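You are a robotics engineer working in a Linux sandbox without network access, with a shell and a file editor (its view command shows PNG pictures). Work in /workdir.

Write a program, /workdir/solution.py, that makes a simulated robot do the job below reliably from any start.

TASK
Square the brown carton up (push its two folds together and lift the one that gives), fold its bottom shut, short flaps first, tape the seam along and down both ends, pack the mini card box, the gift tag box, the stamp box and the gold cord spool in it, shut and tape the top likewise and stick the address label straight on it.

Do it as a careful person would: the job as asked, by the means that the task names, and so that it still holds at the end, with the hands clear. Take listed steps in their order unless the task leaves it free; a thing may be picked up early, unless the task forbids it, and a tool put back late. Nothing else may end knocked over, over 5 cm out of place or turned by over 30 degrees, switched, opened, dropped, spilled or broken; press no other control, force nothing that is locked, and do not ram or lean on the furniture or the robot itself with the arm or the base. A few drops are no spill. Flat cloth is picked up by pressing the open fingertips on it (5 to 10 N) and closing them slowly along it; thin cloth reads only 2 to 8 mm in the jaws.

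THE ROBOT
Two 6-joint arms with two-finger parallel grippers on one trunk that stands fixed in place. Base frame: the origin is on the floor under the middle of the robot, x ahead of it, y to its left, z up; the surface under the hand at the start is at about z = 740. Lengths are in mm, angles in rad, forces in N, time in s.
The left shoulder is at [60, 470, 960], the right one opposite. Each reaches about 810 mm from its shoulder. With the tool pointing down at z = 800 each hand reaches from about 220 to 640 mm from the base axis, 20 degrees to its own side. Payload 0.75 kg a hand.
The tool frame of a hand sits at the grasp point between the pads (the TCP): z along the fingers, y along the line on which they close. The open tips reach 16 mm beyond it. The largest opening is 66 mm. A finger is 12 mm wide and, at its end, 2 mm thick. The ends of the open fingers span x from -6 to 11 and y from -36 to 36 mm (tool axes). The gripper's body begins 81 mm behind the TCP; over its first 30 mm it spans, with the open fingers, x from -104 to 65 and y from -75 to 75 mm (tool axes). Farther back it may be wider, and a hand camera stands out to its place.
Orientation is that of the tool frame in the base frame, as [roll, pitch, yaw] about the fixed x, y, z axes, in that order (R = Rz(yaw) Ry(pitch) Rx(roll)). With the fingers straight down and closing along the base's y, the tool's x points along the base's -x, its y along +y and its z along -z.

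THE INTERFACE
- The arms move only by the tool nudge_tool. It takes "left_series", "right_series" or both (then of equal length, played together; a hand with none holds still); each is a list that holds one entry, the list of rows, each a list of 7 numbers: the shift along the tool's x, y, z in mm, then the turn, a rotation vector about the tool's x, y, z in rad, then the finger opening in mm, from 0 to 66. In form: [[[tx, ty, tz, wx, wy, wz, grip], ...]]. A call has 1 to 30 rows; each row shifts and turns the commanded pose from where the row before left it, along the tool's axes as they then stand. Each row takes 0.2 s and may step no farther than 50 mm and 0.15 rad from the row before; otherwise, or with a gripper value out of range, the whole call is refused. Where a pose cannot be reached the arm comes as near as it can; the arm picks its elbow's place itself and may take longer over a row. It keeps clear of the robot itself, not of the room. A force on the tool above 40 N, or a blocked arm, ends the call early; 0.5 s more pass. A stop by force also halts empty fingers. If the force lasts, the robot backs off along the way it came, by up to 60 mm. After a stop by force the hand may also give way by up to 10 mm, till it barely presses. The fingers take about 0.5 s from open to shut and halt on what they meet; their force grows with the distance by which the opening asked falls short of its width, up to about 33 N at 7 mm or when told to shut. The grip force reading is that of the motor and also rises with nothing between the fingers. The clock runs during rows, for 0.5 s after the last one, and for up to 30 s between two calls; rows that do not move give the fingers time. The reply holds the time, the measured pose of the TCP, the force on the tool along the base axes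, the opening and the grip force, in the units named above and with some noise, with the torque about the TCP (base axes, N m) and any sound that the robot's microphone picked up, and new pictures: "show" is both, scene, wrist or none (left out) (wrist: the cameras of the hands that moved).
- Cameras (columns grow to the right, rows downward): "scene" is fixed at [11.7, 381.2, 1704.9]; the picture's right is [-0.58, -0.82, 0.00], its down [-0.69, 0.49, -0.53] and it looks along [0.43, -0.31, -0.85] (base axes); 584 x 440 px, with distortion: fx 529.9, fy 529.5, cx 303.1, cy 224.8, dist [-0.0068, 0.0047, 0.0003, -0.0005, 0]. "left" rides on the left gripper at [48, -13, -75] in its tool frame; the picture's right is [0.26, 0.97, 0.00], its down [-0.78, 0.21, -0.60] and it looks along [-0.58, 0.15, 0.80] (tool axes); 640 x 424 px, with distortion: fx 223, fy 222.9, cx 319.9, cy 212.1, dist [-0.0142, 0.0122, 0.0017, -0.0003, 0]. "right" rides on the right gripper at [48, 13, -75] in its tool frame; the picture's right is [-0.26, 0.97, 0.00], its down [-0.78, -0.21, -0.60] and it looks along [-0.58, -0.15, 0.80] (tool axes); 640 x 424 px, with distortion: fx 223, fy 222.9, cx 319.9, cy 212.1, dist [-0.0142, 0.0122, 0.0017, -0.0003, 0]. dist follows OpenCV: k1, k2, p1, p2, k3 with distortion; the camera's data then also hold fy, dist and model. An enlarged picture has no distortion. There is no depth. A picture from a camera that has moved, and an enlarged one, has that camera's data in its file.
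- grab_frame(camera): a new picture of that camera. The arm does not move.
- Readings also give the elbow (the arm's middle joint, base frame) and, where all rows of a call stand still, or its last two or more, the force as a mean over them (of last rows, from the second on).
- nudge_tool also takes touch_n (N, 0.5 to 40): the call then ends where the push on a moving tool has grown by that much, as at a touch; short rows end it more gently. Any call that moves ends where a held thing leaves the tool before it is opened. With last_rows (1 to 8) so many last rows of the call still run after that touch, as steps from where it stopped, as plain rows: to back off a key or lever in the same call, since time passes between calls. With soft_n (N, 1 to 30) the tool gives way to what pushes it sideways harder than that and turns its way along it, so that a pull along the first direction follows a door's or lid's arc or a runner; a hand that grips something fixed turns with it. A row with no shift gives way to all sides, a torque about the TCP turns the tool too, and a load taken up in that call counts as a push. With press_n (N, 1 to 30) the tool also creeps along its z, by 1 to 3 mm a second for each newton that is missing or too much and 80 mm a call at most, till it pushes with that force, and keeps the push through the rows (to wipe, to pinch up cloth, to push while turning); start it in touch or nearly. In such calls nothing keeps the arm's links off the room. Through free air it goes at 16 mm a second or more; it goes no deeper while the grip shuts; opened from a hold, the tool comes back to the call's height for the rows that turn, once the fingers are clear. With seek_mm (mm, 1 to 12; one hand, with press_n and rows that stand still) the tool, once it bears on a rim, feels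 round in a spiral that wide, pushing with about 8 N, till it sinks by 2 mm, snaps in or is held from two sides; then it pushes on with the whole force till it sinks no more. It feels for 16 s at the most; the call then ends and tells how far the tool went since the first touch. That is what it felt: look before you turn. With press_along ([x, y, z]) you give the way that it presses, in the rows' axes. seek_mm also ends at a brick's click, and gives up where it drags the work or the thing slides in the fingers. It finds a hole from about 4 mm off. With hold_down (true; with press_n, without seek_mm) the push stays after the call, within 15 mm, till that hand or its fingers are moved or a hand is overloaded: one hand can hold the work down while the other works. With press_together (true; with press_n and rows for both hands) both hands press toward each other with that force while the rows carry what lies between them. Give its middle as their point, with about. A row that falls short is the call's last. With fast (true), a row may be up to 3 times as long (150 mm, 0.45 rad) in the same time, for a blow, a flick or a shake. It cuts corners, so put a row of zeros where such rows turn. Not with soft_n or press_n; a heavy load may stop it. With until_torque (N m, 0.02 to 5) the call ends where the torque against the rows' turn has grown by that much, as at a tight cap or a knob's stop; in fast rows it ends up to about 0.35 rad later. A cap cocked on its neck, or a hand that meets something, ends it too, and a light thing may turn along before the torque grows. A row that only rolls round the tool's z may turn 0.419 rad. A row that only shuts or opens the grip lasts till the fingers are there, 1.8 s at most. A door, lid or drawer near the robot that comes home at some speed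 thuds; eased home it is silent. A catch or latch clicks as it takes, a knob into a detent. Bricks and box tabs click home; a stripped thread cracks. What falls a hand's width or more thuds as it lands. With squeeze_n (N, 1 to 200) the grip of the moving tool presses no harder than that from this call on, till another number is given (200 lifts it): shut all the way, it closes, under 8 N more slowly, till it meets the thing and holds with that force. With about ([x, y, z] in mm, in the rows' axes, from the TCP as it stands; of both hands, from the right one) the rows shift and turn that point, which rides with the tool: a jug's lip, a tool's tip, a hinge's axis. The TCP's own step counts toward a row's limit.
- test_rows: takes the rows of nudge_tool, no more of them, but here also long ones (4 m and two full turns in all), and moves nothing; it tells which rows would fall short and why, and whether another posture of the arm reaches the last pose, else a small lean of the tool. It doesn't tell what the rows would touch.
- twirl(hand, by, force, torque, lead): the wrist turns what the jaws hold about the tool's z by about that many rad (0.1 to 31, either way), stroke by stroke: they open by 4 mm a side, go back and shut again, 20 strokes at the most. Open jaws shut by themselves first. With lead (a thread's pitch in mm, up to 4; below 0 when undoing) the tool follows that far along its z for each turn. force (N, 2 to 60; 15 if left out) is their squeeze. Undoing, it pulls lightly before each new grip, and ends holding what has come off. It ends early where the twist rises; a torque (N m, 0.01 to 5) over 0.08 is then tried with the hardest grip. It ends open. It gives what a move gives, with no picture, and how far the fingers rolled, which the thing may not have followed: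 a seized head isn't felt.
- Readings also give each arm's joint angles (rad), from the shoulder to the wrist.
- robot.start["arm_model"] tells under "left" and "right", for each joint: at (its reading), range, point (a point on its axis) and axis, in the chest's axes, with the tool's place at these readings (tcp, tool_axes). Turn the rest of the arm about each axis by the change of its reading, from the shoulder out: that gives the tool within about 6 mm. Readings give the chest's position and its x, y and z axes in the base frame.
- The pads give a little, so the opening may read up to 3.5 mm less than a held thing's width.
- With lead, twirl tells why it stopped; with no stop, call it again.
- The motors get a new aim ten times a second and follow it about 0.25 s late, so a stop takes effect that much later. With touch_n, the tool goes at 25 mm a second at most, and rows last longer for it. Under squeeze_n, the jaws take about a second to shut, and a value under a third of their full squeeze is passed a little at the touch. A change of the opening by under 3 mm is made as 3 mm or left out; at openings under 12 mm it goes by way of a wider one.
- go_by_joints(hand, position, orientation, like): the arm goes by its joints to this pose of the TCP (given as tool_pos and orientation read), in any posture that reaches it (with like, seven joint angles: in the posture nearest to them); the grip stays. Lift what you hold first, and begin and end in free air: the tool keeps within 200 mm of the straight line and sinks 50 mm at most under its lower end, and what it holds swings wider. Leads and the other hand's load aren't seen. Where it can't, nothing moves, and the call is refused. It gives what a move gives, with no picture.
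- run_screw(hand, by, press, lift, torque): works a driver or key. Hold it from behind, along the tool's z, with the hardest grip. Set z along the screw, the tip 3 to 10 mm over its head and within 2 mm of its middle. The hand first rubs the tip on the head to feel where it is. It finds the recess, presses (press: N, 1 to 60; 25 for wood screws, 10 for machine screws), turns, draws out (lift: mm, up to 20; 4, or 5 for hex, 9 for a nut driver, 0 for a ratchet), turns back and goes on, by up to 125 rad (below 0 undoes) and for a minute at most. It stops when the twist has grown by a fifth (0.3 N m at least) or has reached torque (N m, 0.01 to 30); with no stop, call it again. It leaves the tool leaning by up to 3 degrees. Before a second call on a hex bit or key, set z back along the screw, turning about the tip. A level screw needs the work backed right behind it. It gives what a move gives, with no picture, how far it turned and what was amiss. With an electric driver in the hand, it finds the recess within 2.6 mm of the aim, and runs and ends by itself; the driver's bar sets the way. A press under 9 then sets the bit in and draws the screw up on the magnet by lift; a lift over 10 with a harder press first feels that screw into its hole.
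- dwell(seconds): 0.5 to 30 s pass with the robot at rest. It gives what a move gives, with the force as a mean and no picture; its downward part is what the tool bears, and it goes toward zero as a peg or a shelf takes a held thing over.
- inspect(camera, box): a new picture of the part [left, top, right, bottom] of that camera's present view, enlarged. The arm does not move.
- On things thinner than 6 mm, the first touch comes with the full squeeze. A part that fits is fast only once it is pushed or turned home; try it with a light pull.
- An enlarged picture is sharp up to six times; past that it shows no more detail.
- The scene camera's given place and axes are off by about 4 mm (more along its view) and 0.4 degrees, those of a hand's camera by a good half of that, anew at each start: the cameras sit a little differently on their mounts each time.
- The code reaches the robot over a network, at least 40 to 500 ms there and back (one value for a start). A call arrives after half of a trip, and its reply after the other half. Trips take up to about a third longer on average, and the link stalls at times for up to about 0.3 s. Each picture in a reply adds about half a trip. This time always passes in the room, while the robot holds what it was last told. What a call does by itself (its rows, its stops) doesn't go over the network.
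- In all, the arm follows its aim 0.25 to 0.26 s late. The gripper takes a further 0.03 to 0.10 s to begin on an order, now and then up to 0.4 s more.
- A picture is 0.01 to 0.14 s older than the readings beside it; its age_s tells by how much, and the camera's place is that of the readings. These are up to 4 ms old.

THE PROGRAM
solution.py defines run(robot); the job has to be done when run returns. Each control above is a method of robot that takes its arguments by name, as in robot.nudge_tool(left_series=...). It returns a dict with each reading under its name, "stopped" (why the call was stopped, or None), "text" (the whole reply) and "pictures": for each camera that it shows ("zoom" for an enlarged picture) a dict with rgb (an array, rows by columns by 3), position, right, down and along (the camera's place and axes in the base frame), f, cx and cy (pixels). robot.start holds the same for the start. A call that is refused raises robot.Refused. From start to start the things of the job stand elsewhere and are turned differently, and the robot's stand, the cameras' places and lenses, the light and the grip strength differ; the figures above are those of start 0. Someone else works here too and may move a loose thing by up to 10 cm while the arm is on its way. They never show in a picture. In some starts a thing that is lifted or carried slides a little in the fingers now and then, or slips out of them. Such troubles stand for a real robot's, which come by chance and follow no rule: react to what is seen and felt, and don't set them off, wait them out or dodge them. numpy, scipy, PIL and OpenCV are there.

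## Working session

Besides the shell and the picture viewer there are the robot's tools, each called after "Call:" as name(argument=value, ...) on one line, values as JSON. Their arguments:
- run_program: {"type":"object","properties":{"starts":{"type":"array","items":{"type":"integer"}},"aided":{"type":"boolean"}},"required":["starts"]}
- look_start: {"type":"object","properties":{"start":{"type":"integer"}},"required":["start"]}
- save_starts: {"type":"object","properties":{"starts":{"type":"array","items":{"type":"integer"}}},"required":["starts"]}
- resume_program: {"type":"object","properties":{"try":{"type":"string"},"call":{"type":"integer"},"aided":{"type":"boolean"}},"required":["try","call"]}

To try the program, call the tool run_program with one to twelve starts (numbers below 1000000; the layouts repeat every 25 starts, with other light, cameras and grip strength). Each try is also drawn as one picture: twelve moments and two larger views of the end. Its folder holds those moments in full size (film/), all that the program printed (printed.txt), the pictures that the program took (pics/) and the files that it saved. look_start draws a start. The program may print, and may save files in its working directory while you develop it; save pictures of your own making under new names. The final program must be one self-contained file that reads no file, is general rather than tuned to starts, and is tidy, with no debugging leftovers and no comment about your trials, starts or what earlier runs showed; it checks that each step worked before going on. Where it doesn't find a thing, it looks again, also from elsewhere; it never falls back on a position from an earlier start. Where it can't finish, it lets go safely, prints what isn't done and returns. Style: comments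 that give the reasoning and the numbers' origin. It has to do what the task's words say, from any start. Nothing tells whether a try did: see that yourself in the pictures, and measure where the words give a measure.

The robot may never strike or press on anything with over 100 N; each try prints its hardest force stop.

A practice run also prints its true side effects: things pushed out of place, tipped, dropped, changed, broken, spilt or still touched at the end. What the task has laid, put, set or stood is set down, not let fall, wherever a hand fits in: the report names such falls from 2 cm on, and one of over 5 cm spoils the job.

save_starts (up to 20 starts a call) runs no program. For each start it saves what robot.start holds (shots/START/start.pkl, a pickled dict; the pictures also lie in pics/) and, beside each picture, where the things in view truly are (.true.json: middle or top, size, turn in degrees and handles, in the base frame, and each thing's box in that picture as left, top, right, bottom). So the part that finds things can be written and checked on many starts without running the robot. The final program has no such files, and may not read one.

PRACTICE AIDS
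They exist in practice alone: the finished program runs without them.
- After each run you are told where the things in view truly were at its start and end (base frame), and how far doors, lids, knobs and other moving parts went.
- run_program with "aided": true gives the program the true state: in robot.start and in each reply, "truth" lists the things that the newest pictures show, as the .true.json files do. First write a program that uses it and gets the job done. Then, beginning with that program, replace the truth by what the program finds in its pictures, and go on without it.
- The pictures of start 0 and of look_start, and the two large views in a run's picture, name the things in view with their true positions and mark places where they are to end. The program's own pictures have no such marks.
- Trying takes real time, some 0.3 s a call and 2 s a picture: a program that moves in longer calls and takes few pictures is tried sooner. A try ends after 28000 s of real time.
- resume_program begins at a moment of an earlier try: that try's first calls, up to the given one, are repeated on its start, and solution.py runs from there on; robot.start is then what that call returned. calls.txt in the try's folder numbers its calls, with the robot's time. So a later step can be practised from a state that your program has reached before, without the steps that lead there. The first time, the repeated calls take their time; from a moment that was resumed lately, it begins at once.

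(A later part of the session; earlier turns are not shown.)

```bash
cd /workdir && cat src/d_cal.py src/e_plan.py
```

```text
# ---------------------------------------------------------------------------
# Calibration. The joint readings are off by constant angles and every camera sits a little off its stated
# place. The leaflet is rich in corners and stands still, so all cameras look at it, the hands from six
# postures each, and the errors are those that make all rays to the same corner meet.
# ---------------------------------------------------------------------------
LEAFLET_MIDDLE_Z = TABLE + 130      # it leans back about 25 degrees behind the work place
LEAFLET_LEAN = 25 * DEG
# Camera place, row of the picture that sees the leaflet (degrees below its middle) and roll of the view,
# for the left hand; the right one mirrors them. They spread all six joint angles widely.
SURVEY = [((320, 450, 1150), -30, -80), ((250, 430, 1240), 10, -70), ((280, 130, 1070), -30, -10),
          ((420, 210, 1240), -30, 10), ((300, 260, 1190), -30, 70), ((410, 370, 1190), -30, 100)]


def gaze(arm, eye, target, row, roll):
    """Tool pose that puts its camera at `eye` and sees `target` at the given row angle, clear of the fingers."""
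    seen = arm.camera[:3, :3] @ unit([-0.03 * arm.chain.side, np.tan(row), 1])
    R = axes(np.asarray(target, float) - eye, x=-Z) @ rz(roll) @ axes(seen, x=X).T
    return pose(eye - R @ arm.camera[:3, 3], R)


def find_leaflet(view):
    """Middle of the dark print on white that stands behind the work place."""
    rgb = view.rgb.astype(np.float32)
    grey = rgb.mean(-1)
    paper = cv2.morphologyEx(rgb, cv2.MORPH_CLOSE, np.ones((5, 5)))
    white = (paper[..., 2] > 0.68 * paper[..., 0]) & (paper.mean(-1) > np.median(grey))
    rows, columns = np.nonzero(white & (grey < 0.85 * paper.mean(-1)))
    P = view.hit(np.c_[columns, rows], LEAFLET_MIDDLE_Z)
    P = P[(P[:, 0] > 600) & (P[:, 0] < 1050) & (np.abs(P[:, 1]) < 400)]
    if len(P) < 30:
        return np.array([800.0, 0.0, LEAFLET_MIDDLE_Z])
    return np.median(P, 0)


def leaflet_tracks(views, middle):
    """Pixels of the same leaflet corners in many views: arrays of corner number, view number and pixel."""
    u, v = np.meshgrid(np.arange(-330, 330, 0.8), np.arange(-260, 260, 0.8))
    plane = middle - u[..., None] * Y - v[..., None] * np.array([np.sin(LEAFLET_LEAN), 0, np.cos(LEAFLET_LEAN)])
    sift = cv2.SIFT_create(2500, contrastThreshold=0.02)
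    maps, flats, keys = [], [], []
    for view in views:
        # Drawn onto the leaflet's rough plane, all views look alike whatever their slant.
        maps.append(view.project(plane).astype(np.float32))
        grey = sample(cv2.cvtColor(view.rgb, cv2.COLOR_RGB2GRAY), maps[-1]).astype(np.float32)
        flats.append(np.clip(grey * 220 / max(np.percentile(grey, 97), 20), 0, 255).astype(np.uint8))
        mask = cv2.erode(view.holds(maps[-1]).astype(np.uint8), np.ones((9, 9))) * (cv2.blur(flats[-1], (21, 21)) > 60)
        points, codes = sift.detectAndCompute(flats[-1], mask.astype(np.uint8))
        keys.append((np.array([p.pt for p in points], np.float32), codes))

    def link(a, b):
        if min(len(keys[a][0]), len(keys[b][0])) < 20:
            return None, []
        pairs = cv2.BFMatcher().knnMatch(keys[a][1], keys[b][1], k=2)
        i, j = np.array([(m.queryIdx, m.trainIdx) for m, n in pairs if m.distance < 0.8 * n.distance], int).reshape(-1, 2).T
        H, good = cv2.findHomography(keys[a][0][i], keys[b][0][j], cv2.RANSAC, 2.5) if len(i) > 12 else (None, None)
        return (H, keys[a][0][i[good.ravel() > 0]]) if H is not None and good.sum() >= 15 else (None, [])

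    def detail(image):
        image = image.astype(np.float32)
        wide = cv2.GaussianBlur(image, (0, 0), 7)
        return np.clip(128 + 200 * (cv2.GaussianBlur(image, (0, 0), 1.0) - wide) / (wide + 25), 0, 255).astype(np.uint8)

    richest = np.argsort([-len(k[0]) * (view.name != "scene") for k, view in zip(keys, views)])[:3]
    links = max(([link(a, b) for b in range(len(views))] for a in richest),
                key=lambda found: sum(np.sqrt(len(p)) for _, p in found) - np.sqrt(max(len(p) for _, p in found)))
    first = int(np.argmax([len(p) for _, p in links]))
    shared = np.concatenate([p for k, (_, p) in enumerate(links) if k != first and len(p)] or [np.zeros((0, 2))])
    if len(shared) < 60:
        raise Trouble("the cameras found too little in common to calibrate the arms")
    mask = np.zeros(u.shape, np.uint8)
    mask[tuple(shared[:, ::-1].astype(int).T)] = 1
    base = detail(flats[first])
    corners = cv2.goodFeaturesToTrack(base, 160, 0.02, 14, mask=cv2.dilate(mask, np.ones((17, 17))), blockSize=9)
    tracks = []
    for k, (H, _) in enumerate(links):
        if H is None:
            continue
        over = detail(cv2.warpPerspective(flats[k], H, u.shape[::-1], flags=cv2.INTER_LINEAR | cv2.WARP_INVERSE_MAP))
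        moved, found, _ = cv2.calcOpticalFlowPyrLK(base, over, corners, None, winSize=(25, 25), maxLevel=1)
        places = sample(maps[k], cv2.perspectiveTransform(moved, H)[:, 0])
        for n, (a, b) in enumerate(zip(corners[:, 0], moved[:, 0])):
            patches = [cv2.getRectSubPix(image, (25, 25), tuple(map(float, p))) for image, p in ((base, a), (over, b))]
            if found[n] and np.linalg.norm(a - b) < 8 and cv2.matchTemplate(*patches, cv2.TM_CCOEFF_NORMED)[0, 0] > 0.8:
                tracks.append((n, k, *places[n]))
    tracks = np.array(tracks)
    tracks = tracks[np.bincount(tracks[:, 0].astype(int))[tracks[:, 0].astype(int)] >= 4]
    return np.unique(tracks[:, 0], return_inverse=True)[1], tracks[:, 1].astype(int), tracks[:, 2:]


def adjust(rig, views, angles, tracks):
    """Bundle adjustment: sets joint offsets and camera mounts, and returns the corners and the rays' miss (mm)."""
    corner, seen_in, pixels = tracks
    local = np.zeros((len(corner), 3))
    for k, view in enumerate(views):
        local[seen_in == k] = view.rays(pixels[seen_in == k]) @ view.T[:3, :3]
    stated = camera_pose(rig.lenses["scene"])
    # Expected size of each error, from the robot's description; then a small error of each single view,
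    # for the arm's flex. A view counts as much as some 20 corners, since its corners err together.
    one_arm = np.r_[np.array([1.5, 1.2, 1.2, 4, 3, 4]) * DEG, [2.0] * 3, [0.25 * DEG] * 3]
    spread = np.r_[one_arm, one_arm, 3, 3, 5, [0.4 * DEG] * 3, np.tile([0.06 * DEG] * 3, len(views))]
    weight = np.sqrt(20 / np.maximum(np.bincount(seen_in), 20))[seen_in] / 0.15

    def misses(x):
        x = x * spread
        cameras = []
        for view, q, wobble in zip(views, angles, x[30:].reshape(-1, 3)):
            if view.name == "scene":
                T = stated @ pose(x[24:27], rot(x[27:30]))
            else:
                arm, e = rig.arms[view.name], x[12 * HANDS.index(view.name):]
                T = arm.chain.forward(q + e[:6]) @ arm.camera @ pose(e[6:9], rot(e[9:12])) @ pose(R=rot(wobble))
            cameras.append(T)
        cameras = np.array(cameras)[seen_in]
        d, eye = np.einsum("nij,nj->ni", cameras[:, :3, :3], local), cameras[:, :3, 3]
        across = np.eye(3) - d[:, :, None] * d[:, None, :]
        A, b = np.zeros((corner.max() + 1, 3, 3)), np.zeros((corner.max() + 1, 3))
        np.add.at(A, corner, across * trust[:, None, None])
        np.add.at(b, corner, np.einsum("nij,nj->ni", across, eye) * trust[:, None])
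        points = np.linalg.solve(A + 1e-9 * np.eye(3), b[..., None])[..., 0]
        return np.einsum("nij,nj->ni", across, points[corner] - eye), points

    x, trust = np.zeros(len(spread)), np.ones(len(corner))
    for _ in range(4):
        x = least_squares(lambda x: np.r_[(misses(x)[0] * (weight * np.sqrt(trust))[:, None]).ravel(), x], x,
                          method="lm", max_nfev=5 * len(x)).x
        miss = np.linalg.norm(misses(x)[0], axis=1)
        trust = 1 / (1 + (miss / (2.5 * np.median(miss))) ** 4)
    points = misses(x)[1]
    x = x * spread
    for k, h in enumerate(HANDS):
        arm, e = rig.arms[h], x[12 * k:]
        arm.aim_q = arm.aim_q + e[:6] - arm.offset
        arm.offset, arm.mount = e[:6], pose(e[6:9], rot(e[9:12]))
    rig.scene_pose = stated @ pose(x[24:27], rot(x[27:30]))
    return points, np.median(miss)


def calibrate(rig):
    """Returns points of the leaflet."""
    middle = find_leaflet(rig.look("scene"))
    outline = middle + np.array([[s * 65, t * 220, s * 140] for s in (-1, 1) for t in (-1, 1)])
    views, angles = [], []
    for h, arm in rig.arms.items():
        # Rows count from the commanded pose, which the readings do not tell; a move to a given pose fixes it.
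        rig.jump(h, arm.q - [0, 0.05, 0, 0, 0, 0])
    for number, (eye, row, roll) in enumerate(SURVEY):
        goals = {}
        for h, arm in rig.arms.items():
            side = arm.chain.side
            T = gaze(arm, np.array(eye) * [1, side, 1], middle, row * DEG, side * roll * DEG)
            goals[h] = [arm.chain.inverse(T, flip=False)]
        rig.play(rig.rows_of(**goals))
        rig.call("dwell", seconds=0.6)      # a picture is older than its readings, so the arms must be at rest
        for h in HANDS + ("scene",) * (number in (0, 2)):
            views.append(rig.look(h, outline, margin=1.0))
            angles.append(rig.arms[h].read_q if h != "scene" else None)
    tracks = leaflet_tracks(views, middle)
    counts = np.bincount(tracks[1], minlength=len(views))
    points, miss = adjust(rig, views, angles, tracks)
    for h in HANDS:
        if sum(n >= 15 for n, view in zip(counts, views) if view.name == h) < 4 or miss > 1.0:
            raise Trouble("the %s arm could not be calibrated" % h)
    return points


# ---------------------------------------------------------------------------
# Keeping clear. An arm is covered by balls, everything else by boxes (pose, half size).
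# ---------------------------------------------------------------------------
TIP = 16.0      # the fingertips reach this far beyond the TCP


def tip_pose(point, R):
    """Tool pose that has the middle of its fingertips at this point."""
    return pose(np.asarray(point, float) - TIP * R[:, 2], R)


def box(T, low, high):
    """The box between two corners given in the frame T."""
    low, high = np.array(low, float), np.array(high, float)
    return T @ pose((low + high) / 2), np.abs(high - low) / 2


def box_corners(boxes):
    signs = np.array([[i, j, k] for i in (-1, 1) for j in (-1, 1) for k in (-1, 1)])
    return np.concatenate([at(T, signs * half) for T, half in boxes])


def hand_balls(width, side):
    """Rows of x, y, z, radius (tool frame) and the clearance wanted, which is least near the fingertips."""
    balls = []
    for back in (9, 16, 25, 36, 50, 66, 82):
        # Seen in the hand cameras: a finger widens and thickens by 0.39 mm for each mm behind its tip.
        wide, thick = min(4 + 0.39 * back, 28), min(2 + 0.39 * back, 26)
        balls += [(i * (wide - thick / 2), j * (width + thick) / 2, TIP - back, thick / 2, 0.12 * (back - 9))
                  for i in (-1, 0, 1) for j in (-1, 1)]
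    balls += [(x, y, -86, 14, 10) for x in (-8, 8) for y in (-62, -40, -14, 14, 40, 62)]               # rail
    balls += [(x, y, -78, 5, 10) for x in (-16, 16) for y in (-71, 71)]
    balls += [(56, -13 * side, -81, 15, 10), (35, -13 * side, -95, 14, 10)]                            # camera
    balls += [(x, y, z, 20, 10) for x in (-50, -74, -98) for y in (-9, 9) for z in (-108, -132)]       # bracket
    balls += [(0, 0, -120, 28, 12), (0, 0, -160, 38, 12), (0, 0, -200, 44, 12)]                        # wrist
    return np.array(balls, float)


def arm_balls(arm, Q, width=None):
    """Middles (postures x balls x 3), radii and wanted clearances of an arm and of what it carries."""
    chain, Q = arm.chain, np.atleast_2d(Q)
    hand = hand_balls(arm.grip if width is None else width, chain.side)
    if arm.carried is not None:
        hand = np.vstack([hand, arm.carried])
    upper = Rotation.from_euler("ZY", np.c_[Q[:, 0], Q[:, 1] + chain.crook]).as_matrix()
    fore = Rotation.from_euler("ZY", np.c_[Q[:, 0], Q[:, 1] + Q[:, 2]]).as_matrix()
    R = fore @ Rotation.from_euler("ZYZ", Q[:, 3:]).as_matrix()
    elbow = chain.shoulder + chain.upper * upper[:, :, 2]
    wrist = elbow + chain.fore * fore[:, :, 2]
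    share = np.linspace(0, 0.84, 6)[None, :, None]
    middles = np.concatenate([wrist[:, None] + (hand[:, :3] + chain.hand * Z) @ R.transpose(0, 2, 1),
                              elbow[:, None] + share * (wrist - elbow)[:, None]], 1)
    return middles, np.r_[hand[:, 3], [42.0] * 6], np.r_[hand[:, 4], [15.0] * 6]


class Obstacles:
    def __init__(self, boxes, other=None):
        """other: the balls of the other arm, as arm_balls gives them for one posture."""
        self.frames = np.array([inv(T)[:3] for T, _ in boxes])
        self.halves = np.array([half for _, half in boxes])
        self.other = other

    def beside(self, other):
        both = copy.copy(self)
        both.other = other
        return both

    def distance(self, P):
        """From each point to the nearest obstacle; below zero inside one."""
        local = (P @ self.frames[:, :, :3].reshape(-1, 3).T).reshape(P.shape[:-1] + (-1, 3)) + self.frames[:, :, 3]
        beyond = np.abs(local) - self.halves
        d = (np.linalg.norm(np.maximum(beyond, 0), axis=-1) + np.minimum(beyond.max(-1), 0)).min(-1)
        if self.other is not None:
            middles, radii, _ = self.other
            apart = cdist(P.reshape(-1, 3), middles[0]) - radii - 12     # the robot keeps a margin to itself
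            d = np.minimum(d, apart.min(-1).reshape(d.shape))
        return d

    def crowding(self, balls):
        """For each posture, by how much (mm) the arm comes nearer than it should."""
        middles, radii, wanted = balls
        return (radii + wanted - self.distance(middles)).max(-1)


def leans(z, spread, step=10):
    """Directions up to `spread` degrees from z, each with a cost that is 1 at 30 degrees."""
    R = axes(z, x=[0.3, 0.1, 1])
    return [((tilt / 30) ** 2, R @ rz(a) @ ry(tilt * DEG) @ Z) for tilt in np.arange(0, spread + 1, step)
            for a in np.linspace(0, 2 * np.pi, max(1, round(360 * np.sin(tilt * DEG) / step)), endpoint=False)]


def stances(z, spread, closing=None, step=10):
    """Tool rotations that lean from z, with costs; they close as nearly as can be along `closing`, or any way."""
    if closing is not None:
        return [(cost, axes(d, y=s * np.asarray(closing))) for cost, d in leans(z, spread, step) for s in (1, -1)]
    return [(cost, axes(d, x=[0.3, 0.1, 1]) @ rz(a * DEG)) for cost, d in leans(z, spread, step) for a in range(0, 360, 30)]


def strain(arm, q):
    """Cost of a posture near a joint stop, near the stretched arm or with the wrist straight."""
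    chain = arm.chain
    room = min(chain.room(q), chain.room(q - arm.offset), abs(q[4]) - 8 * DEG) / DEG
    spare = (chain.upper + chain.fore) * (1 - np.cos((q[2] - chain.crook) / 2))       # mm of reach that are left
    return 100.0 if room < 4 or spare < 12 else max(0.0, 18 - room, (32 - spare) * 0.8) ** 2 / 150


def choose(arm, options, path, scenes, width=None, limit=12.0, steady=True):
    """The best of the options (cost, choice): path(choice) gives tool poses, each to keep clear of its scene.

    Returns the cost and the choice; 3 mm of missing clearance cost as much as a lean of 30 degrees.
    """
    best, chosen, known = limit, None, {}

    def rate(k, T):
        key = (k, T.round(3).tobytes())      # many options share their first or their last pose
        if key not in known:
            q = arm.solve(T)
            cost = strain(arm, q)
            if cost < best:
                scene = scenes if isinstance(scenes, Obstacles) else scenes[k]
                cost += max(0.0, scene.crowding(arm_balls(arm, q, width))[0]) / 3
            known[key] = cost, q
        return known[key]

    for cost, choice in sorted(options, key=lambda option: option[0]):
        if cost >= best:
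            break
        poses, worst, Q = path(choice), 0.0, {}
        for k in [0, len(poses) - 1] + list(range(1, len(poses) - 1)):
            extra, Q[k] = rate(k, poses[k])
            worst = max(worst, extra)
            if cost + worst >= best:
                break
        else:
            steps = np.abs(np.diff([Q[k] for k in sorted(Q)], axis=0))
            cost += worst + 0.03 * np.abs(Q[0] - arm.aim_q).sum() + 0.1 * steps.sum() + 100 * (steady and (steps > 1.2).any())
            if cost < best:
                best, chosen = cost, choice
    return best, chosen


def choose_both(arms, options, path, scenes, width=None, limit=12.0):
    """As choose, for two arms that move together: options by hand and path(hand, choice). Each has first pick once."""
    best, chosen = 2 * limit, None
    for first, second in (HANDS, HANDS[::-1]):
        cost, choice = choose(arms[first], options[first], lambda c: path(first, c), scenes, width, min(limit, best))
        if choice is None:
            break
        shared = [scene.beside(arm_balls(arms[first], arms[first].solve(T), width)) for scene, T in zip(scenes, path(first, choice))]
        more, other = choose(arms[second], options[second], lambda c: path(second, c), shared, width, min(limit, best - cost))
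        if other is not None:
            best, chosen = cost + more, {first: choice, second: other}
    return best, chosen


def route(arm, goal, scene):
    """Postures through which the arm gets to the goal; away from both ends it keeps 15 mm more than wanted."""
    start = arm.aim_q
    ends = arm_balls(arm, [start, goal])
    spare = -scene.crowding(ends) - 1

    def free(a, b):
        balls = arm_balls(arm, np.linspace(a, b, int(np.abs(a - b).max() / 0.035) + 3))
        away = np.linalg.norm(balls[0][:, None] - ends[0][None], axis=-1).max(-1)
        return all(-scene.crowding(balls) >= np.minimum(15, (spare + 0.08 * away).min(-1)))

    def length(*postures):
        return sum(np.linalg.norm((a - b) * [1, 1, 1, 0.4, 0.4, 0.3]) for a, b in zip(postures, postures[1:]))

    if free(start, goal):
        return [goal]
    dice = np.random.default_rng(0)
    for scatter in (0.25, 0.5):
        # Ways round lie mostly above the straight way, where shoulder and elbow are drawn up.
        stops = start + dice.uniform(-0.1, 1.1, (120, 1)) * (goal - start) + scatter * dice.normal([0, -0.7, -0.4, 0, 0, 0], 1, (120, 6))
        stops = sorted((q for q in stops if arm.chain.room(q) > 0.1 and q[4] * np.sign(goal[4]) > 0.25), key=lambda q: length(start, q, goal))
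        outs, ins = [], []
        for q in stops:
            out, home = free(start, q), free(q, goal)
            if out and home:
                return [q, goal]
            outs += [q] * out
            ins += [q] * home
        for a, b in sorted(((a, b) for a in outs for b in ins), key=lambda pair: length(start, *pair, goal))[:60]:
            if free(a, b):
                return [a, b, goal]
    raise Trouble("the %s arm finds no free way" % arm.name)
```

```bash
cd /workdir && cat src/f_things.py; sed -n 1,330p src/h_job.py
```

```text
# ---------------------------------------------------------------------------
# The things. Their sizes were measured in enlarged pictures.
# ---------------------------------------------------------------------------
BOARD = 3.5
LONG, SHORT, FLAP = 220.0, 160.0, 80.0
WALL_HALF = (47.0, 50.5)        # half height of the short and of the long walls: the long flaps shut over the short ones


class Carton:
    """Four walls round the z axis of the frame T: 0 and 2 are the short ones, at +x and -x, 1 and 3 the long ones.

    skew is the angle between neighbouring walls (90 degrees when square). folds[end, wall] is how far a flap is
    folded in; end 0 is at +z, and that is always the end being worked on.
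    """

    def __init__(self, T, skew, folds):
        self.T, self.skew, self.folds = T, skew, np.array(folds, float)

    def but(self, T=None, skew=None, folds=None):
        """A copy with these changes; folds gives new angles of end 0 by wall."""
        other = Carton(self.T if T is None else T, self.skew if skew is None else skew, self.folds)
        for wall, angle in (folds or {}).items():
            other.folds[0, wall] = angle
        return other

    def upended(self):
        """The same carton with its ends' numbers swapped, by half a turn of the frame about x."""
        return Carton(self.T @ pose(R=rx(np.pi)), np.pi - self.skew, self.folds[::-1][:, [0, 3, 2, 1]])

    def wall(self, i):
        """Frame in the middle of a wall's board: x points outward, y along the wall."""
        R = rz((self.skew - np.pi / 2, np.pi / 2)[i % 2] + np.pi * (i // 2))
        middle = (LONG / 2 * X, SHORT / 2 * level(self.skew))[i % 2] * (1, -1)[i // 2]
        return self.T @ pose(middle + R[:, 0] * BOARD / 2, R)

    def flap(self, i, angle=None, end=0):
        """Frame in the middle of a flap's fold: x points out of its outer face, z to its free edge."""
        angle = self.folds[end, i] if angle is None else angle
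        return self.wall(i) @ pose(R=rx(np.pi * end)) @ pose(WALL_HALF[i % 2] * Z, ry(-angle))

    def boxes(self, stubs=()):
        """Walls and flaps; of the flaps of end 0 that are named in stubs, which a hand works on, only the inner half."""
        plates = []
        for i in range(4):
            half = (SHORT, LONG)[i % 2] / 2
            plates.append((self.wall(i), np.array([BOARD / 2, half, WALL_HALF[i % 2]])))
            plates += [box(self.flap(i, end=end), [-BOARD / 2, BOARD - half, 0], [BOARD / 2, half - BOARD, FLAP / (1 + (end == 0 and i in stubs))])
                       for end in (0, 1)]
        return plates

    def outline(self):
        return box_corners(self.boxes())

    def middle(self):
        """Middle of gravity."""
        plates = self.boxes()
        return np.average([T[:3, 3] for T, _ in plates], 0, [half.prod() for _, half in plates])

    def floor(self):
        """Frame on the table under the wall that the carton lies on: x along it, y toward the top flaps."""
        return pose([*self.wall(3)[:2, 3], TABLE], rz(heading(self.T[:3, 0])))

    def on_table(self, clear=0.0):
        return self.but(T=shifted(self.T, (TABLE + clear - self.outline()[:, 2].min()) * Z))


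def lying_carton(floor, skew, folds=np.zeros((2, 4))):
    """The carton on a long wall, bottom flaps toward the robot."""
    return Carton(floor @ pose(SHORT / 2 * np.array([np.cos(skew), 0, np.sin(skew)]) + BOARD * Z, rx(np.pi / 2)), skew, folds)


# The tape gun's frame: origin in the middle of its roller, x from the handle to the roller, z along the roller,
# upward as it lies on its side.
ROLLER = 11.8
GUN_HEIGHT = 30.0
GUN_ROLL = np.array([-104.5, 58.5, 0])


def gun_boxes(G):
    roll = [box(G @ pose(GUN_ROLL, rz(a * DEG)), [-54, -22, -30], [54, 22, 28]) for a in (0, 45, 90, 135)]
    return roll + [box(G, [-60, -14, -30], [13, 40, 26]), box(G, [-302, 19, -19], [-140, 43, 17])]


def gun_balls():
    """As hand_balls, in the gun's frame; the roller itself is left out, since it is meant to touch."""
    rim = [(*(GUN_ROLL + 40 * level(a))[:2], z, 15, 6) for a in np.arange(8) * np.pi / 4 for z in (-15, 14)]
    return np.array(rim + [(x, 31, 0, 19, 8) for x in (-200, -230, -260, -285)] + [(-38, 12, z, 16, 2) for z in (-14, 10)], float)


GUN_TIP = np.array([-184.0, 31, -16])


def gun_grip(tilt):
    """The hand takes the handle just behind the roll, where the weight twists the grip least, leaning forward (degrees)."""
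    return tip_pose(GUN_TIP + [0.7 * tilt, 0, 0], axes(ry(-tilt * DEG) @ -Z, y=-Y))


GUN_MIDDLE = np.array([-120.0, 50, 0])
GUN_HELD = np.array([-184.0, 31, -5])


def gun_pose(roller, elevation, way):
    """The gun upright, with its handle pointing along `way` and raised by the elevation (degrees)."""
    return pose(roller, axes(np.cross(Z, way), x=-np.cos(elevation * DEG) * way - np.sin(elevation * DEG) * Z))


# Size of each of the goods, and its place in the carton: toward the left arm, across and above the floor. They
# are piled up at one end, so that the short flap at the other end has room to be creased.
GOODS = {"mini card box": ((120, 56, 34), (34, 38, 0)), "gift tag box": ((104, 54, 28), (36, -38, 0)),
         "stamp box": ((70, 48, 30), (35, 38, 34)), "gold cord spool": ((46, 46, 34), (35, -38, 28))}
ON_GOODS = 108      # degrees at which the other short flap comes to lie on the pile


def good_boxes(name, G):
    size = np.array(GOODS[name][0], float)
    return [box(G, -size / 2 * [1, 1, 0], size * [0.5, 0.5, 1])]


def good_balls(size):
    """As hand_balls, in the frame on the middle of a good's foot."""
    r = size[2] / 2
    return np.array([(x * (size[0] / 2 - r + 3), y * (size[1] / 2 - r + 3), r, r, 4) for x in (-1, 0, 1) for y in (-1, 1)])


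LABEL = (114.0, 76.0)       # its frame lies on the middle of the edge that sticks out, with x along the label

# ---------------------------------------------------------------------------
# The job.
# ---------------------------------------------------------------------------
HOLD_DOWN = 14.0                # N on the carton, so that the table's friction bears the push on one flap
SPRING_BACK = 0.585             # a flap that is let go keeps this share of the angle at which it was held
FLAP_SPRING = (42.0, 58.0)      # N mm that a short and a long flap's fold take, for the root of each degree of a slow push


class Job:
    def __init__(self, robot):
        self.rig = Rig(robot)
        self.carton = None
        self.things = {"table": [box(np.eye(4), [-300, -1500, TABLE - 200], [1500, 1500, TABLE])],
                       "stand": [box(np.eye(4), [-300, -640, 0], [180, 640, 840])]}

    # -- Getting about ------------------------------------------------------

    def scene(self, carton=None, without=(), more=(), other=None, stubs=()):
        """What an arm has to keep clear of; other is (hand, pose or None) for the other arm."""
        carton = carton or self.carton
        boxes = [b for name, some in self.things.items() if name not in without for b in some] + list(more)
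        if carton is not None and "carton" not in without:
            boxes += carton.boxes(stubs)
        if other is not None:
            arm = self.rig.arms[other[0]]
            other = arm_balls(arm, arm.aim_q if other[1] is None else arm.solve(other[1]))
        return Obstacles(boxes, other)

    def pick(self, hand, options, path, scenes, what, width=0.0):
        cost, choice = choose(self.rig.arms[hand], options, path, scenes, width)
        if choice is None:
            raise Trouble("the %s hand has no room to %s" % (hand, what))
        NOTE("pick", what, hand, cost, choice)
        if cost > 3: WHY(self.rig.arms[hand], path(choice), scenes, width)
        return choice

    def travel(self, rest=0, **poses):
        """Bring the hands to these poses by free ways: both at once, unless they would meet."""
        rig = self.rig
        goals = {h: rig.arms[h].solve(T) for h, T in poses.items()}
        if len(goals) == 2:
            joints = rig.rows_of(rest, **{h: route(rig.arms[h], q, self.scene()) for h, q in goals.items()})
            (a, radii_a, _), (b, radii_b, _) = (arm_balls(rig.arms[h], joints[h]) for h in HANDS)
            apart = np.array([(cdist(p, q) - radii_a[:, None] - radii_b).min() for p, q in zip(a, b)])
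            if apart.min() > min(40, apart[0] - 1, apart[-1] - 1):
                return self.ran(rig.play(joints))
        for h, q in goals.items():
            way = route(rig.arms[h], q, self.scene(other=(HANDS[h == "left"], None)))
            self.ran(rig.play(rig.rows_of(rest, **{h: way})))

    def ran(self, through):
        if not through:
            raise Trouble("an arm met something that it should not have")

    def move(self, **how):
        self.ran(self.rig.move(**how))

    def approach(self, back=50.0, speed=100.0, **poses):
        """Travel to just behind these poses, make sure that the carton is still there, then go in along the fingers."""
        self.travel(rest=1, **{h: T @ pose(-back * Z) for h, T in poses.items()})
        self.confirm()
        self.move(speed=speed, rest=1, **poses)

    def spot(self, wanted, cartons):
        """The place near the wanted one where cartons(place), the states on the way there, keep clear of the other things."""
        others = self.scene(without=("table", "stand", "carton"))
        places = [np.array(wanted) + (x, y) for x in (-20, 0, 20) for y in range(-60, 81, 10)]
        return min(places, key=lambda place: np.linalg.norm((place - wanted) / [25, 40]) + max(
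            0.0, 22 - min(others.distance(c.outline()).min() for c in cartons(place))) / 3)

    # -- Looking ------------------------------------------------------------

    def vantage(self, hand, target, bearing, elevation=46, distance=410):
        """Tool pose whose camera sees the target from about this bearing and elevation (degrees), beside the fingers."""
        arm = self.rig.arms[hand]

        def viewing(choice):
            b, e, roll = np.array(choice) * DEG
            return [gaze(arm, target + distance * (np.cos(e) * level(b) + np.sin(e) * Z), target, -25 * DEG, roll)]

        options = [((b / 25) ** 2 + (e / 12) ** 2 + (roll / 50) ** 2, (bearing + b, elevation + e, roll))
                   for b in range(-40, 41, 10) for e in (-10, 0, 10) for roll in range(-60, 61, 20)]
        return viewing(self.pick(hand, options, viewing, self.scene(), "look", OPEN))[0]

    def shots(self, cameras, points):
        return [self.rig.look(name, points) for name in cameras]

    def see_carton(self):
        """Both hands go up and out to their sides and look at the carton from there."""
        middle = self.carton.middle()
        self.travel(rest=2, **{h: self.vantage(h, middle, 112 * arm.chain.side) for h, arm in self.rig.arms.items()})
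        self.carton = SEE_CARTON(self, "carton", self.shots(HANDS + ("scene",), self.carton.outline()), self.carton)

    def confirm(self):
        seen = SEE_CARTON(self, "confirm", self.shots(HANDS, self.carton.outline()), self.carton)
        if np.linalg.norm(seen.outline() - self.carton.outline(), axis=1).max() > 12:
            raise Trouble("the carton has moved")

    def survey(self):
        rig = self.rig
        self.travel(rest=2, **{h: self.vantage(h, np.array([450, 170 * arm.chain.side, TABLE]), 135 * arm.chain.side, 65, 480)
                               for h, arm in rig.arms.items()})
        SEE_ALL(self, self.shots(HANDS + ("scene",), None))

    # -- Squaring -----------------------------------------------------------

    def make_room(self):
        """Slide the flat carton to where the left hand can come at its near edge and the right one under its fold."""
        rig, C = self.rig, self.carton.floor()
        outline = at(inv(C), self.carton.outline())
        tray, gun = (Obstacles(self.things[name]) for name in ("tray", "gun"))

        def rate(F):
            # Opened beyond square, the left wall leans out over the tray; beside the gun a finger has to fit in.
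            room = np.array([[thing.distance(at(blend(C, F, s), outline)).min() for thing in (tray, gun)] for s in (0, 0.3, 0.6, 1)])
            x, y, bearing = F[0, 3], F[1, 3], heading(F[:3, 0]) / DEG
            off = np.r_[(x - 485) / 25, (bearing + 86) / 16, max(0, y + x / 2 - bearing - 490) / 20, np.maximum([25, 45] - room[-1], 0) / [10, 20]]
            return off @ off + np.maximum(np.minimum(room[0], 12) - room, 0).sum()

        goal = min((pose([x, C[1, 3] + y, TABLE], rz(a * DEG)) for x in (455, 470, 485, 500) for y in range(-64, 65, 8)
                    for a in range(-102, -73, 4)), key=lambda F: rate(F) + gap(F, C) @ np.array([0.003, 0.5]))
        NOTE("room", np.round(C[:2, 3]), heading(C[:3, 0]) / DEG, rate(C), "->", np.round(goal[:2, 3]), heading(goal[:3, 0]) / DEG, rate(goal))
        if rate(C) < rate(goal) + 0.5:
            return
        frames = [blend(C, goal, s) for s in np.linspace(0, 1, 4)]
        cartons = [lying_carton(F, self.carton.skew) for F in frames]
        scenes = [self.scene(c) for c in cartons]

        def touching(hand, R, up=0.0):
            return [tip_pose(at(F, [-50 if hand == "left" else 170, -65, 3 * BOARD + up]), R) for F in frames]

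        # The pads grip only if the fingers lean about the line on which they close.
        options = [(cost, axes(z, y=side * np.cross(z, Z) + 1e-3 * Y)) for cost, z in leans(-Z, 30) for side in (1, -1)]
        _, choices = choose_both(rig.arms, dict.fromkeys(HANDS, options), lambda h, R: touching(h, R, 3), scenes, 0.0)
        if choices is None:
            raise Trouble("the hands have no room to slide the carton")
        NOTE("slide", _, *choices.items())
        rig.left.grip = rig.right.grip = 0
        self.approach(back=40, **{h: touching(h, R, 10)[0] for h, R in choices.items()})
        paths = {h: [rig.arms[h].pressing(T, -8 * Z + 2.5 * k * unit(poses[-1][:3, 3] - poses[0][:3, 3] + 1e-3)) for T, k in zip(poses, (0, 1, 1, 1))]
                 for h, R in choices.items() for poses in [touching(h, R)]}
        self.move(speed=40, rest=1, **{h: p[0] for h, p in paths.items()})
        self.move(speed=60, rest=1, **{h: p[1:] for h, p in paths.items()})
        self.carton = cartons[-1]
        self.move(speed=80, **{h: touching(h, R, 50)[-1] for h, R in choices.items()})
        self.see_carton()

    def square_up(self):
        """Push the right fold toward the left one and up. The left hand holds the lower layer, which else lifts along."""
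        rig, C = self.rig, self.carton.floor()
        way = C[:3, :3]
        # Skew, distance of the fingertip from the fold that stays down, elevation of the fingers (degrees, mm, degrees).
        # The walls spring back by a third, so they are pushed on to 138 degrees.
        sweep = np.array([[0, 148, 55], [10, 147, 53], [20, 146, 50], [35, 143, 44], [50, 140, 38], [65, 138, 33], [80, 138, 30],
                          [92, 136, 30], [104, 134, 30], [116, 132, 30], [127, 130, 30], [138, 128, 30]], float)
        scenes = [self.scene(lying_carton(C, max(2, skew) * DEG)) for skew in sweep[:, 0]]

        def pin(R, y=-128.5, z=BOARD + 1.5):
            return tip_pose(at(C, [22, y, z]), R)

        def lifting(choice, preload=True):
            place, steep, bearing, side = choice
            poses = []
            for skew, r, elevation in sweep:
                elevation = (elevation + steep * max(0, 1 - skew / 50)) * DEG
                z = way @ (np.cos(elevation) * level(np.pi - bearing * DEG) - np.sin(elevation) * Z)
                r = r if preload else max(r, 166 - skew / 8)
                point = [LONG / 2, place, -1 if preload else 3] + ry(-skew * DEG) @ [r, 0, -BOARD * np.sin(skew * DEG)]
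                poses.append(tip_pose(at(C, point), axes(z, y=side * Z)) @ pose([0, side * OPEN / 2, 0]))
            return poses

        options = stances(way @ [0, 1, -1], 30, closing=Z, step=5)
        R = self.pick("left", options, lambda R: [pin(R)] * len(scenes), scenes, "hold the carton down")
        # Lifted farther from the held edge than this, the carton would tip over that edge.
        options = [((place + 105) / 25 + (steep / 20) ** 2 + (bearing / 40) ** 2, (place, steep, bearing, side))
                   for place in (-105, -92, -80) for steep in (0, 7, 14, 20) for bearing in range(-30, 51, 10) for side in (1, -1)]
        holder = arm_balls(rig.left, rig.left.solve(pin(R)), 0.0)
        choice = self.pick("right", options, lambda c: lifting(c, False), [scene.beside(holder) for scene in scenes], "lift the fold", OPEN)
        arc = lifting(choice)
        outside = shifted(arc[0], way @ [22, 0, 8])
        rig.left.grip, rig.right.grip = 0, OPEN
        self.travel(rest=1, left=pin(R, -160, 45), right=shifted(outside, 70 * Z))
        self.confirm()
        self.move(left=pin(R, -148, 10), right=outside, speed=80)
        # The lowest flap juts out 4 mm from under the others. The tip feels for the table, then slides in over that ledge.
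        self.move(left=pin(R, -148, -6), speed=25, rest=2)
        floor = at(rig.left.now, TIP * Z)[2] - TABLE
        self.move(left=[pin(R, -148, floor + 4.5), pin(R, -139, floor + 4.5)], speed=20, rest=2)
        error = at(rig.left.now, TIP * Z)[2] - TABLE - floor - 4.5
        NOTE("floor", floor, error)
        self.move(left=pin(R, -123, floor + 4.5 - error), speed=20, rest=1)
        self.move(left=pin(R, -122, floor - 11), speed=20, rest=1)
        NOTE("down", at(inv(C), at(rig.left.now, TIP * Z)) - floor * Z)
        self.move(right=[shifted(outside, -9 * Z), arc[0]], speed=25, rest=1)
        self.move(right=arc[1:3], speed=40, rest=1)
        TELL(self, "20", lying_carton(C, 20 * DEG))
        self.move(right=arc[3:], speed=80, rest=20)
        TELL(self, "138", lying_carton(C, 138 * DEG))
        self.move(right=arc[-2:4:-1], speed=100)
        self.carton = lying_carton(C, 90 * DEG)
        here = rig.left.now
        self.move(left=[shifted(here, way @ [0, -3, 3]), shifted(here, way @ [0, -40, 50])], right=arc[5] @ pose(-30 * Z), speed=60)
        self.see_carton()

    # -- Turning the carton -------------------------------------------------

    def facing(self, pair, *cartons):
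        """Which of the two walls of a pair each hand works on: the one that looks toward its shoulder."""
        toward = sum(c.wall(pair)[:3, 0] @ Y for c in cartons or [self.carton])
        return {"left": pair + 2 * (toward < 0), "right": pair + 2 * (toward >= 0)}

    def roll(self):
        """Lay the carton that stands with its shut end up on its far side, so that the open end looks toward the robot.

        Only the pads have friction, so each open hand straddles an edge and presses one pad's end on a wall, near the
        corner that is to rise. That makes a free pivot: the lifted carton tips by its own weight, till it hangs beyond
        the angle at which its lowest edge passes under the pivot. That edge is set down, and the carton rolled over it.
        """
        rig, carton = self.rig, self.carton
        up, rising = -Z, -np.sign(carton.T[0, 1]) * Y
        corners = at(inv(carton.T), box_corners(carton.boxes()))
        edge = corners[np.argmin(corners @ (up + rising))]
        pivot = rising * (SHORT / 2 - 17) + up * 26
        hang = 64 * DEG
        axis, spin = np.cross(rising, up), wrap(2 * heading(carton.T[:3, 0]) - np.pi) / -2

        def lying(place):
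            return [carton.but(T=pose([*place, 0], rz(spin) @ carton.T[:3, :3] @ rot(axis * np.pi / 2))).on_table()]

        last, = lying(self.spot((505, -10), lying))
        landing = [last.but(T=last.T @ turn_about(edge, axis * (a - np.pi / 2))) for a in np.linspace(hang - 6 * DEG, np.pi / 2, 4)]
        hanging = at(landing[0].T, pivot) - 0.3 * (at(last.T, pivot) - at(landing[0].T, pivot))
        cartons = [carton]
        for s in np.linspace(0, 1, 7)[1:]:
            R = rz(s * s * spin) @ carton.T[:3, :3] @ rot(axis * s * hang)
            way = (1 - s * s) * at(carton.T, pivot) + s * s * hanging
            cartons.append(carton.but(T=pose(way - R @ pivot, R)).on_table(14 * (s > 0.6)))
        cartons += landing
        walls, scenes = self.facing(0, *cartons), [self.scene(c) for c in cartons]
        turns = [np.arctan2(c.T[2, :3] @ rising, c.T[2, :3] @ up) for c in cartons]

        def holding(hand, choice, off=0.0):
            round_, tilt, slant, side = choice
            poses = []
            for c, turn in zip(cartons, turns):
                n = c.wall(walls[hand])[:3, 0]
                point = at(c.T, pivot)
                point = point + n * (n @ (c.wall(walls[hand])[:3, 3] - point) + BOARD / 2 + off)
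                free = c.T[:3, :3] @ rot(-axis * (round_ * DEG + turn - np.clip(1.2 * (turn - 22 * DEG), 0, 50 * DEG))) @ up
                across = np.sin(tilt * DEG) * free - np.cos(tilt * DEG) * n
                z = rot(across * slant * DEG) @ (-np.cos(tilt * DEG) * free - np.sin(tilt * DEG) * n)
                poses.append(tip_pose(point + across * OPEN / 2, axes(z, y=side * across)))
            return poses

        options = [(((a - 25) / 60) ** 2 + (slant / 25) ** 2 + abs(tilt - 42) / 20, (a, tilt, slant, side))
                   for a in range(-15, 66, 10) for tilt in (42, 50) for slant in (-30, -15, 0, 15, 30) for side in (1, -1)]
        choices = {h: self.pick(h, options, lambda c: holding(h, c, 3), scenes, "take hold of the carton", OPEN) for h in HANDS}
        rig.left.grip = rig.right.grip = OPEN
        self.approach(back=40, **{h: holding(h, c, 8)[0] for h, c in choices.items()})
        rig.settle(*HANDS, tries=1)
        paths = {h: [rig.arms[h].pressing(T, -7 * c.wall(walls[h])[:3, 0], [0, -choice[-1] * OPEN / 2, TIP])
                     for T, c in zip(holding(h, choice), cartons)] for h, choice in choices.items()}
        self.move(speed=30, rest=1, **{h: p[0] for h, p in paths.items()})
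        self.move(speed=80, rest=1, **{h: p[1:] for h, p in paths.items()})
        self.carton = last
        away = {h: holding(h, c, 10)[-1] for h, c in choices.items()}
        self.move(speed=60, **{h: [T, T @ pose(-40 * Z)] for h, T in away.items()})
        self.see_carton()

    def steer(self, cartons, walls):
        """Take the carton by the flap of one of these walls, with the hand that is best placed, through these states."""
        rig = self.rig
        asides = [((a / 50) ** 2, a) for a in range(-60, 61, 20)]
        plans = [(*self.grips(h, wall, asides, cartons, other=(HANDS[h == "left"], None)), h) for h in HANDS for wall in walls]
        _, poses, hand = min(plans, key=lambda plan: plan[0])
        if poses is None:
            raise Trouble("the hands have no room to take the carton by a flap")
        rig.arms[hand].grip = 36
        self.approach(back=45, **{hand: poses[0]})
        rig.settle(hand, tries=1)
        rig.fingers(squeeze=18, rows=6, **{hand: 0})
        self.move(speed=90, rest=1, **{hand: poses[1:]})
        self.carton = cartons[-1]
        rig.fingers(**{hand: 36})
        self.move(speed=80, **{hand: poses[-1] @ pose(-45 * Z)})
        self.see_carton()

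    def stand_up(self):
        """Raise the lying carton by its upper flap, so that this end comes on top; the other end slides on the table."""
        carton = self.carton
        axis, spin = unit(np.cross(carton.T[:3, 2], Z)), wrap(2 * heading(carton.T[:3, 0]) - np.pi) / -2

        def raising(place):
            return [carton.but(T=pose(carton.T[:3, 3] + s * np.r_[place - carton.T[:2, 3], 0],
                                      rz(s * spin) @ rot(axis * s * np.pi / 2) @ carton.T[:3, :3])).on_table() for s in np.linspace(0, 1, 10)]

        # Dragged sideways, the open tube would shear.
        self.steer(raising(self.spot((435, carton.T[1, 3]), lambda place: raising(place)[3::3])), [1 if carton.T[2, 1] > 0 else 3])

    def swing(self, wanted, bearing):
        """Turn and shift the standing carton by one of its long flaps, till its length lies along the bearing (degrees)."""
        T = self.carton.T
        spin = wrap(2 * (bearing * DEG - heading(T[:3, 0]))) / 2

        def swinging(place):
            return [self.carton.but(T=pose(T[:3, 3] + s * np.r_[place - T[:2, 3], 0] + 3 * (0 < s < 1) * Z, rz(s * spin) @ T[:3, :3]))
                    for s in np.linspace(0, 1, 6)]

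        place = self.spot(wanted, lambda place: swinging(place)[1::2])
        NOTE("swing", place)
        if np.linalg.norm(place - T[:2, 3]) > 18 or abs(spin) > 6 * DEG:
            self.steer(swinging(place), (1, 3))

    # -- Flaps --------------------------------------------------------------

    def pushing(self, wall, angles, choice):
        """Tool poses that keep the shut fingertips on a flap while it goes through these angles (degrees)."""
        R, rise, reach, aside = choice
        carton, inward = self.carton, np.sign(angles[-1] - angles[0])
        hinge = carton.wall(wall)[:3, 1]
        return [tip_pose(at(carton.flap(wall, a * DEG), [inward * (BOARD / 2 + 2 + 8 * (a == angles[0])), aside, reach]),
                         rot(-hinge * rise * DEG * (a - angles[0]) / (angles[-1] - angles[0])) @ R) for a in angles]

    def plan_bend(self, moves):
        """Cost and choices for one or two hands; moves has for each its wall, the angles and the places along the flap."""
        carton, options = self.carton, {}
        steps = zip(*([(wall, a * DEG) for a in angles] for wall, angles, _ in moves.values()))
        scenes = [self.scene(carton.but(folds=dict(step)), stubs=dict(step)) for step in steps]
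        for h, (wall, angles, asides) in moves.items():
```

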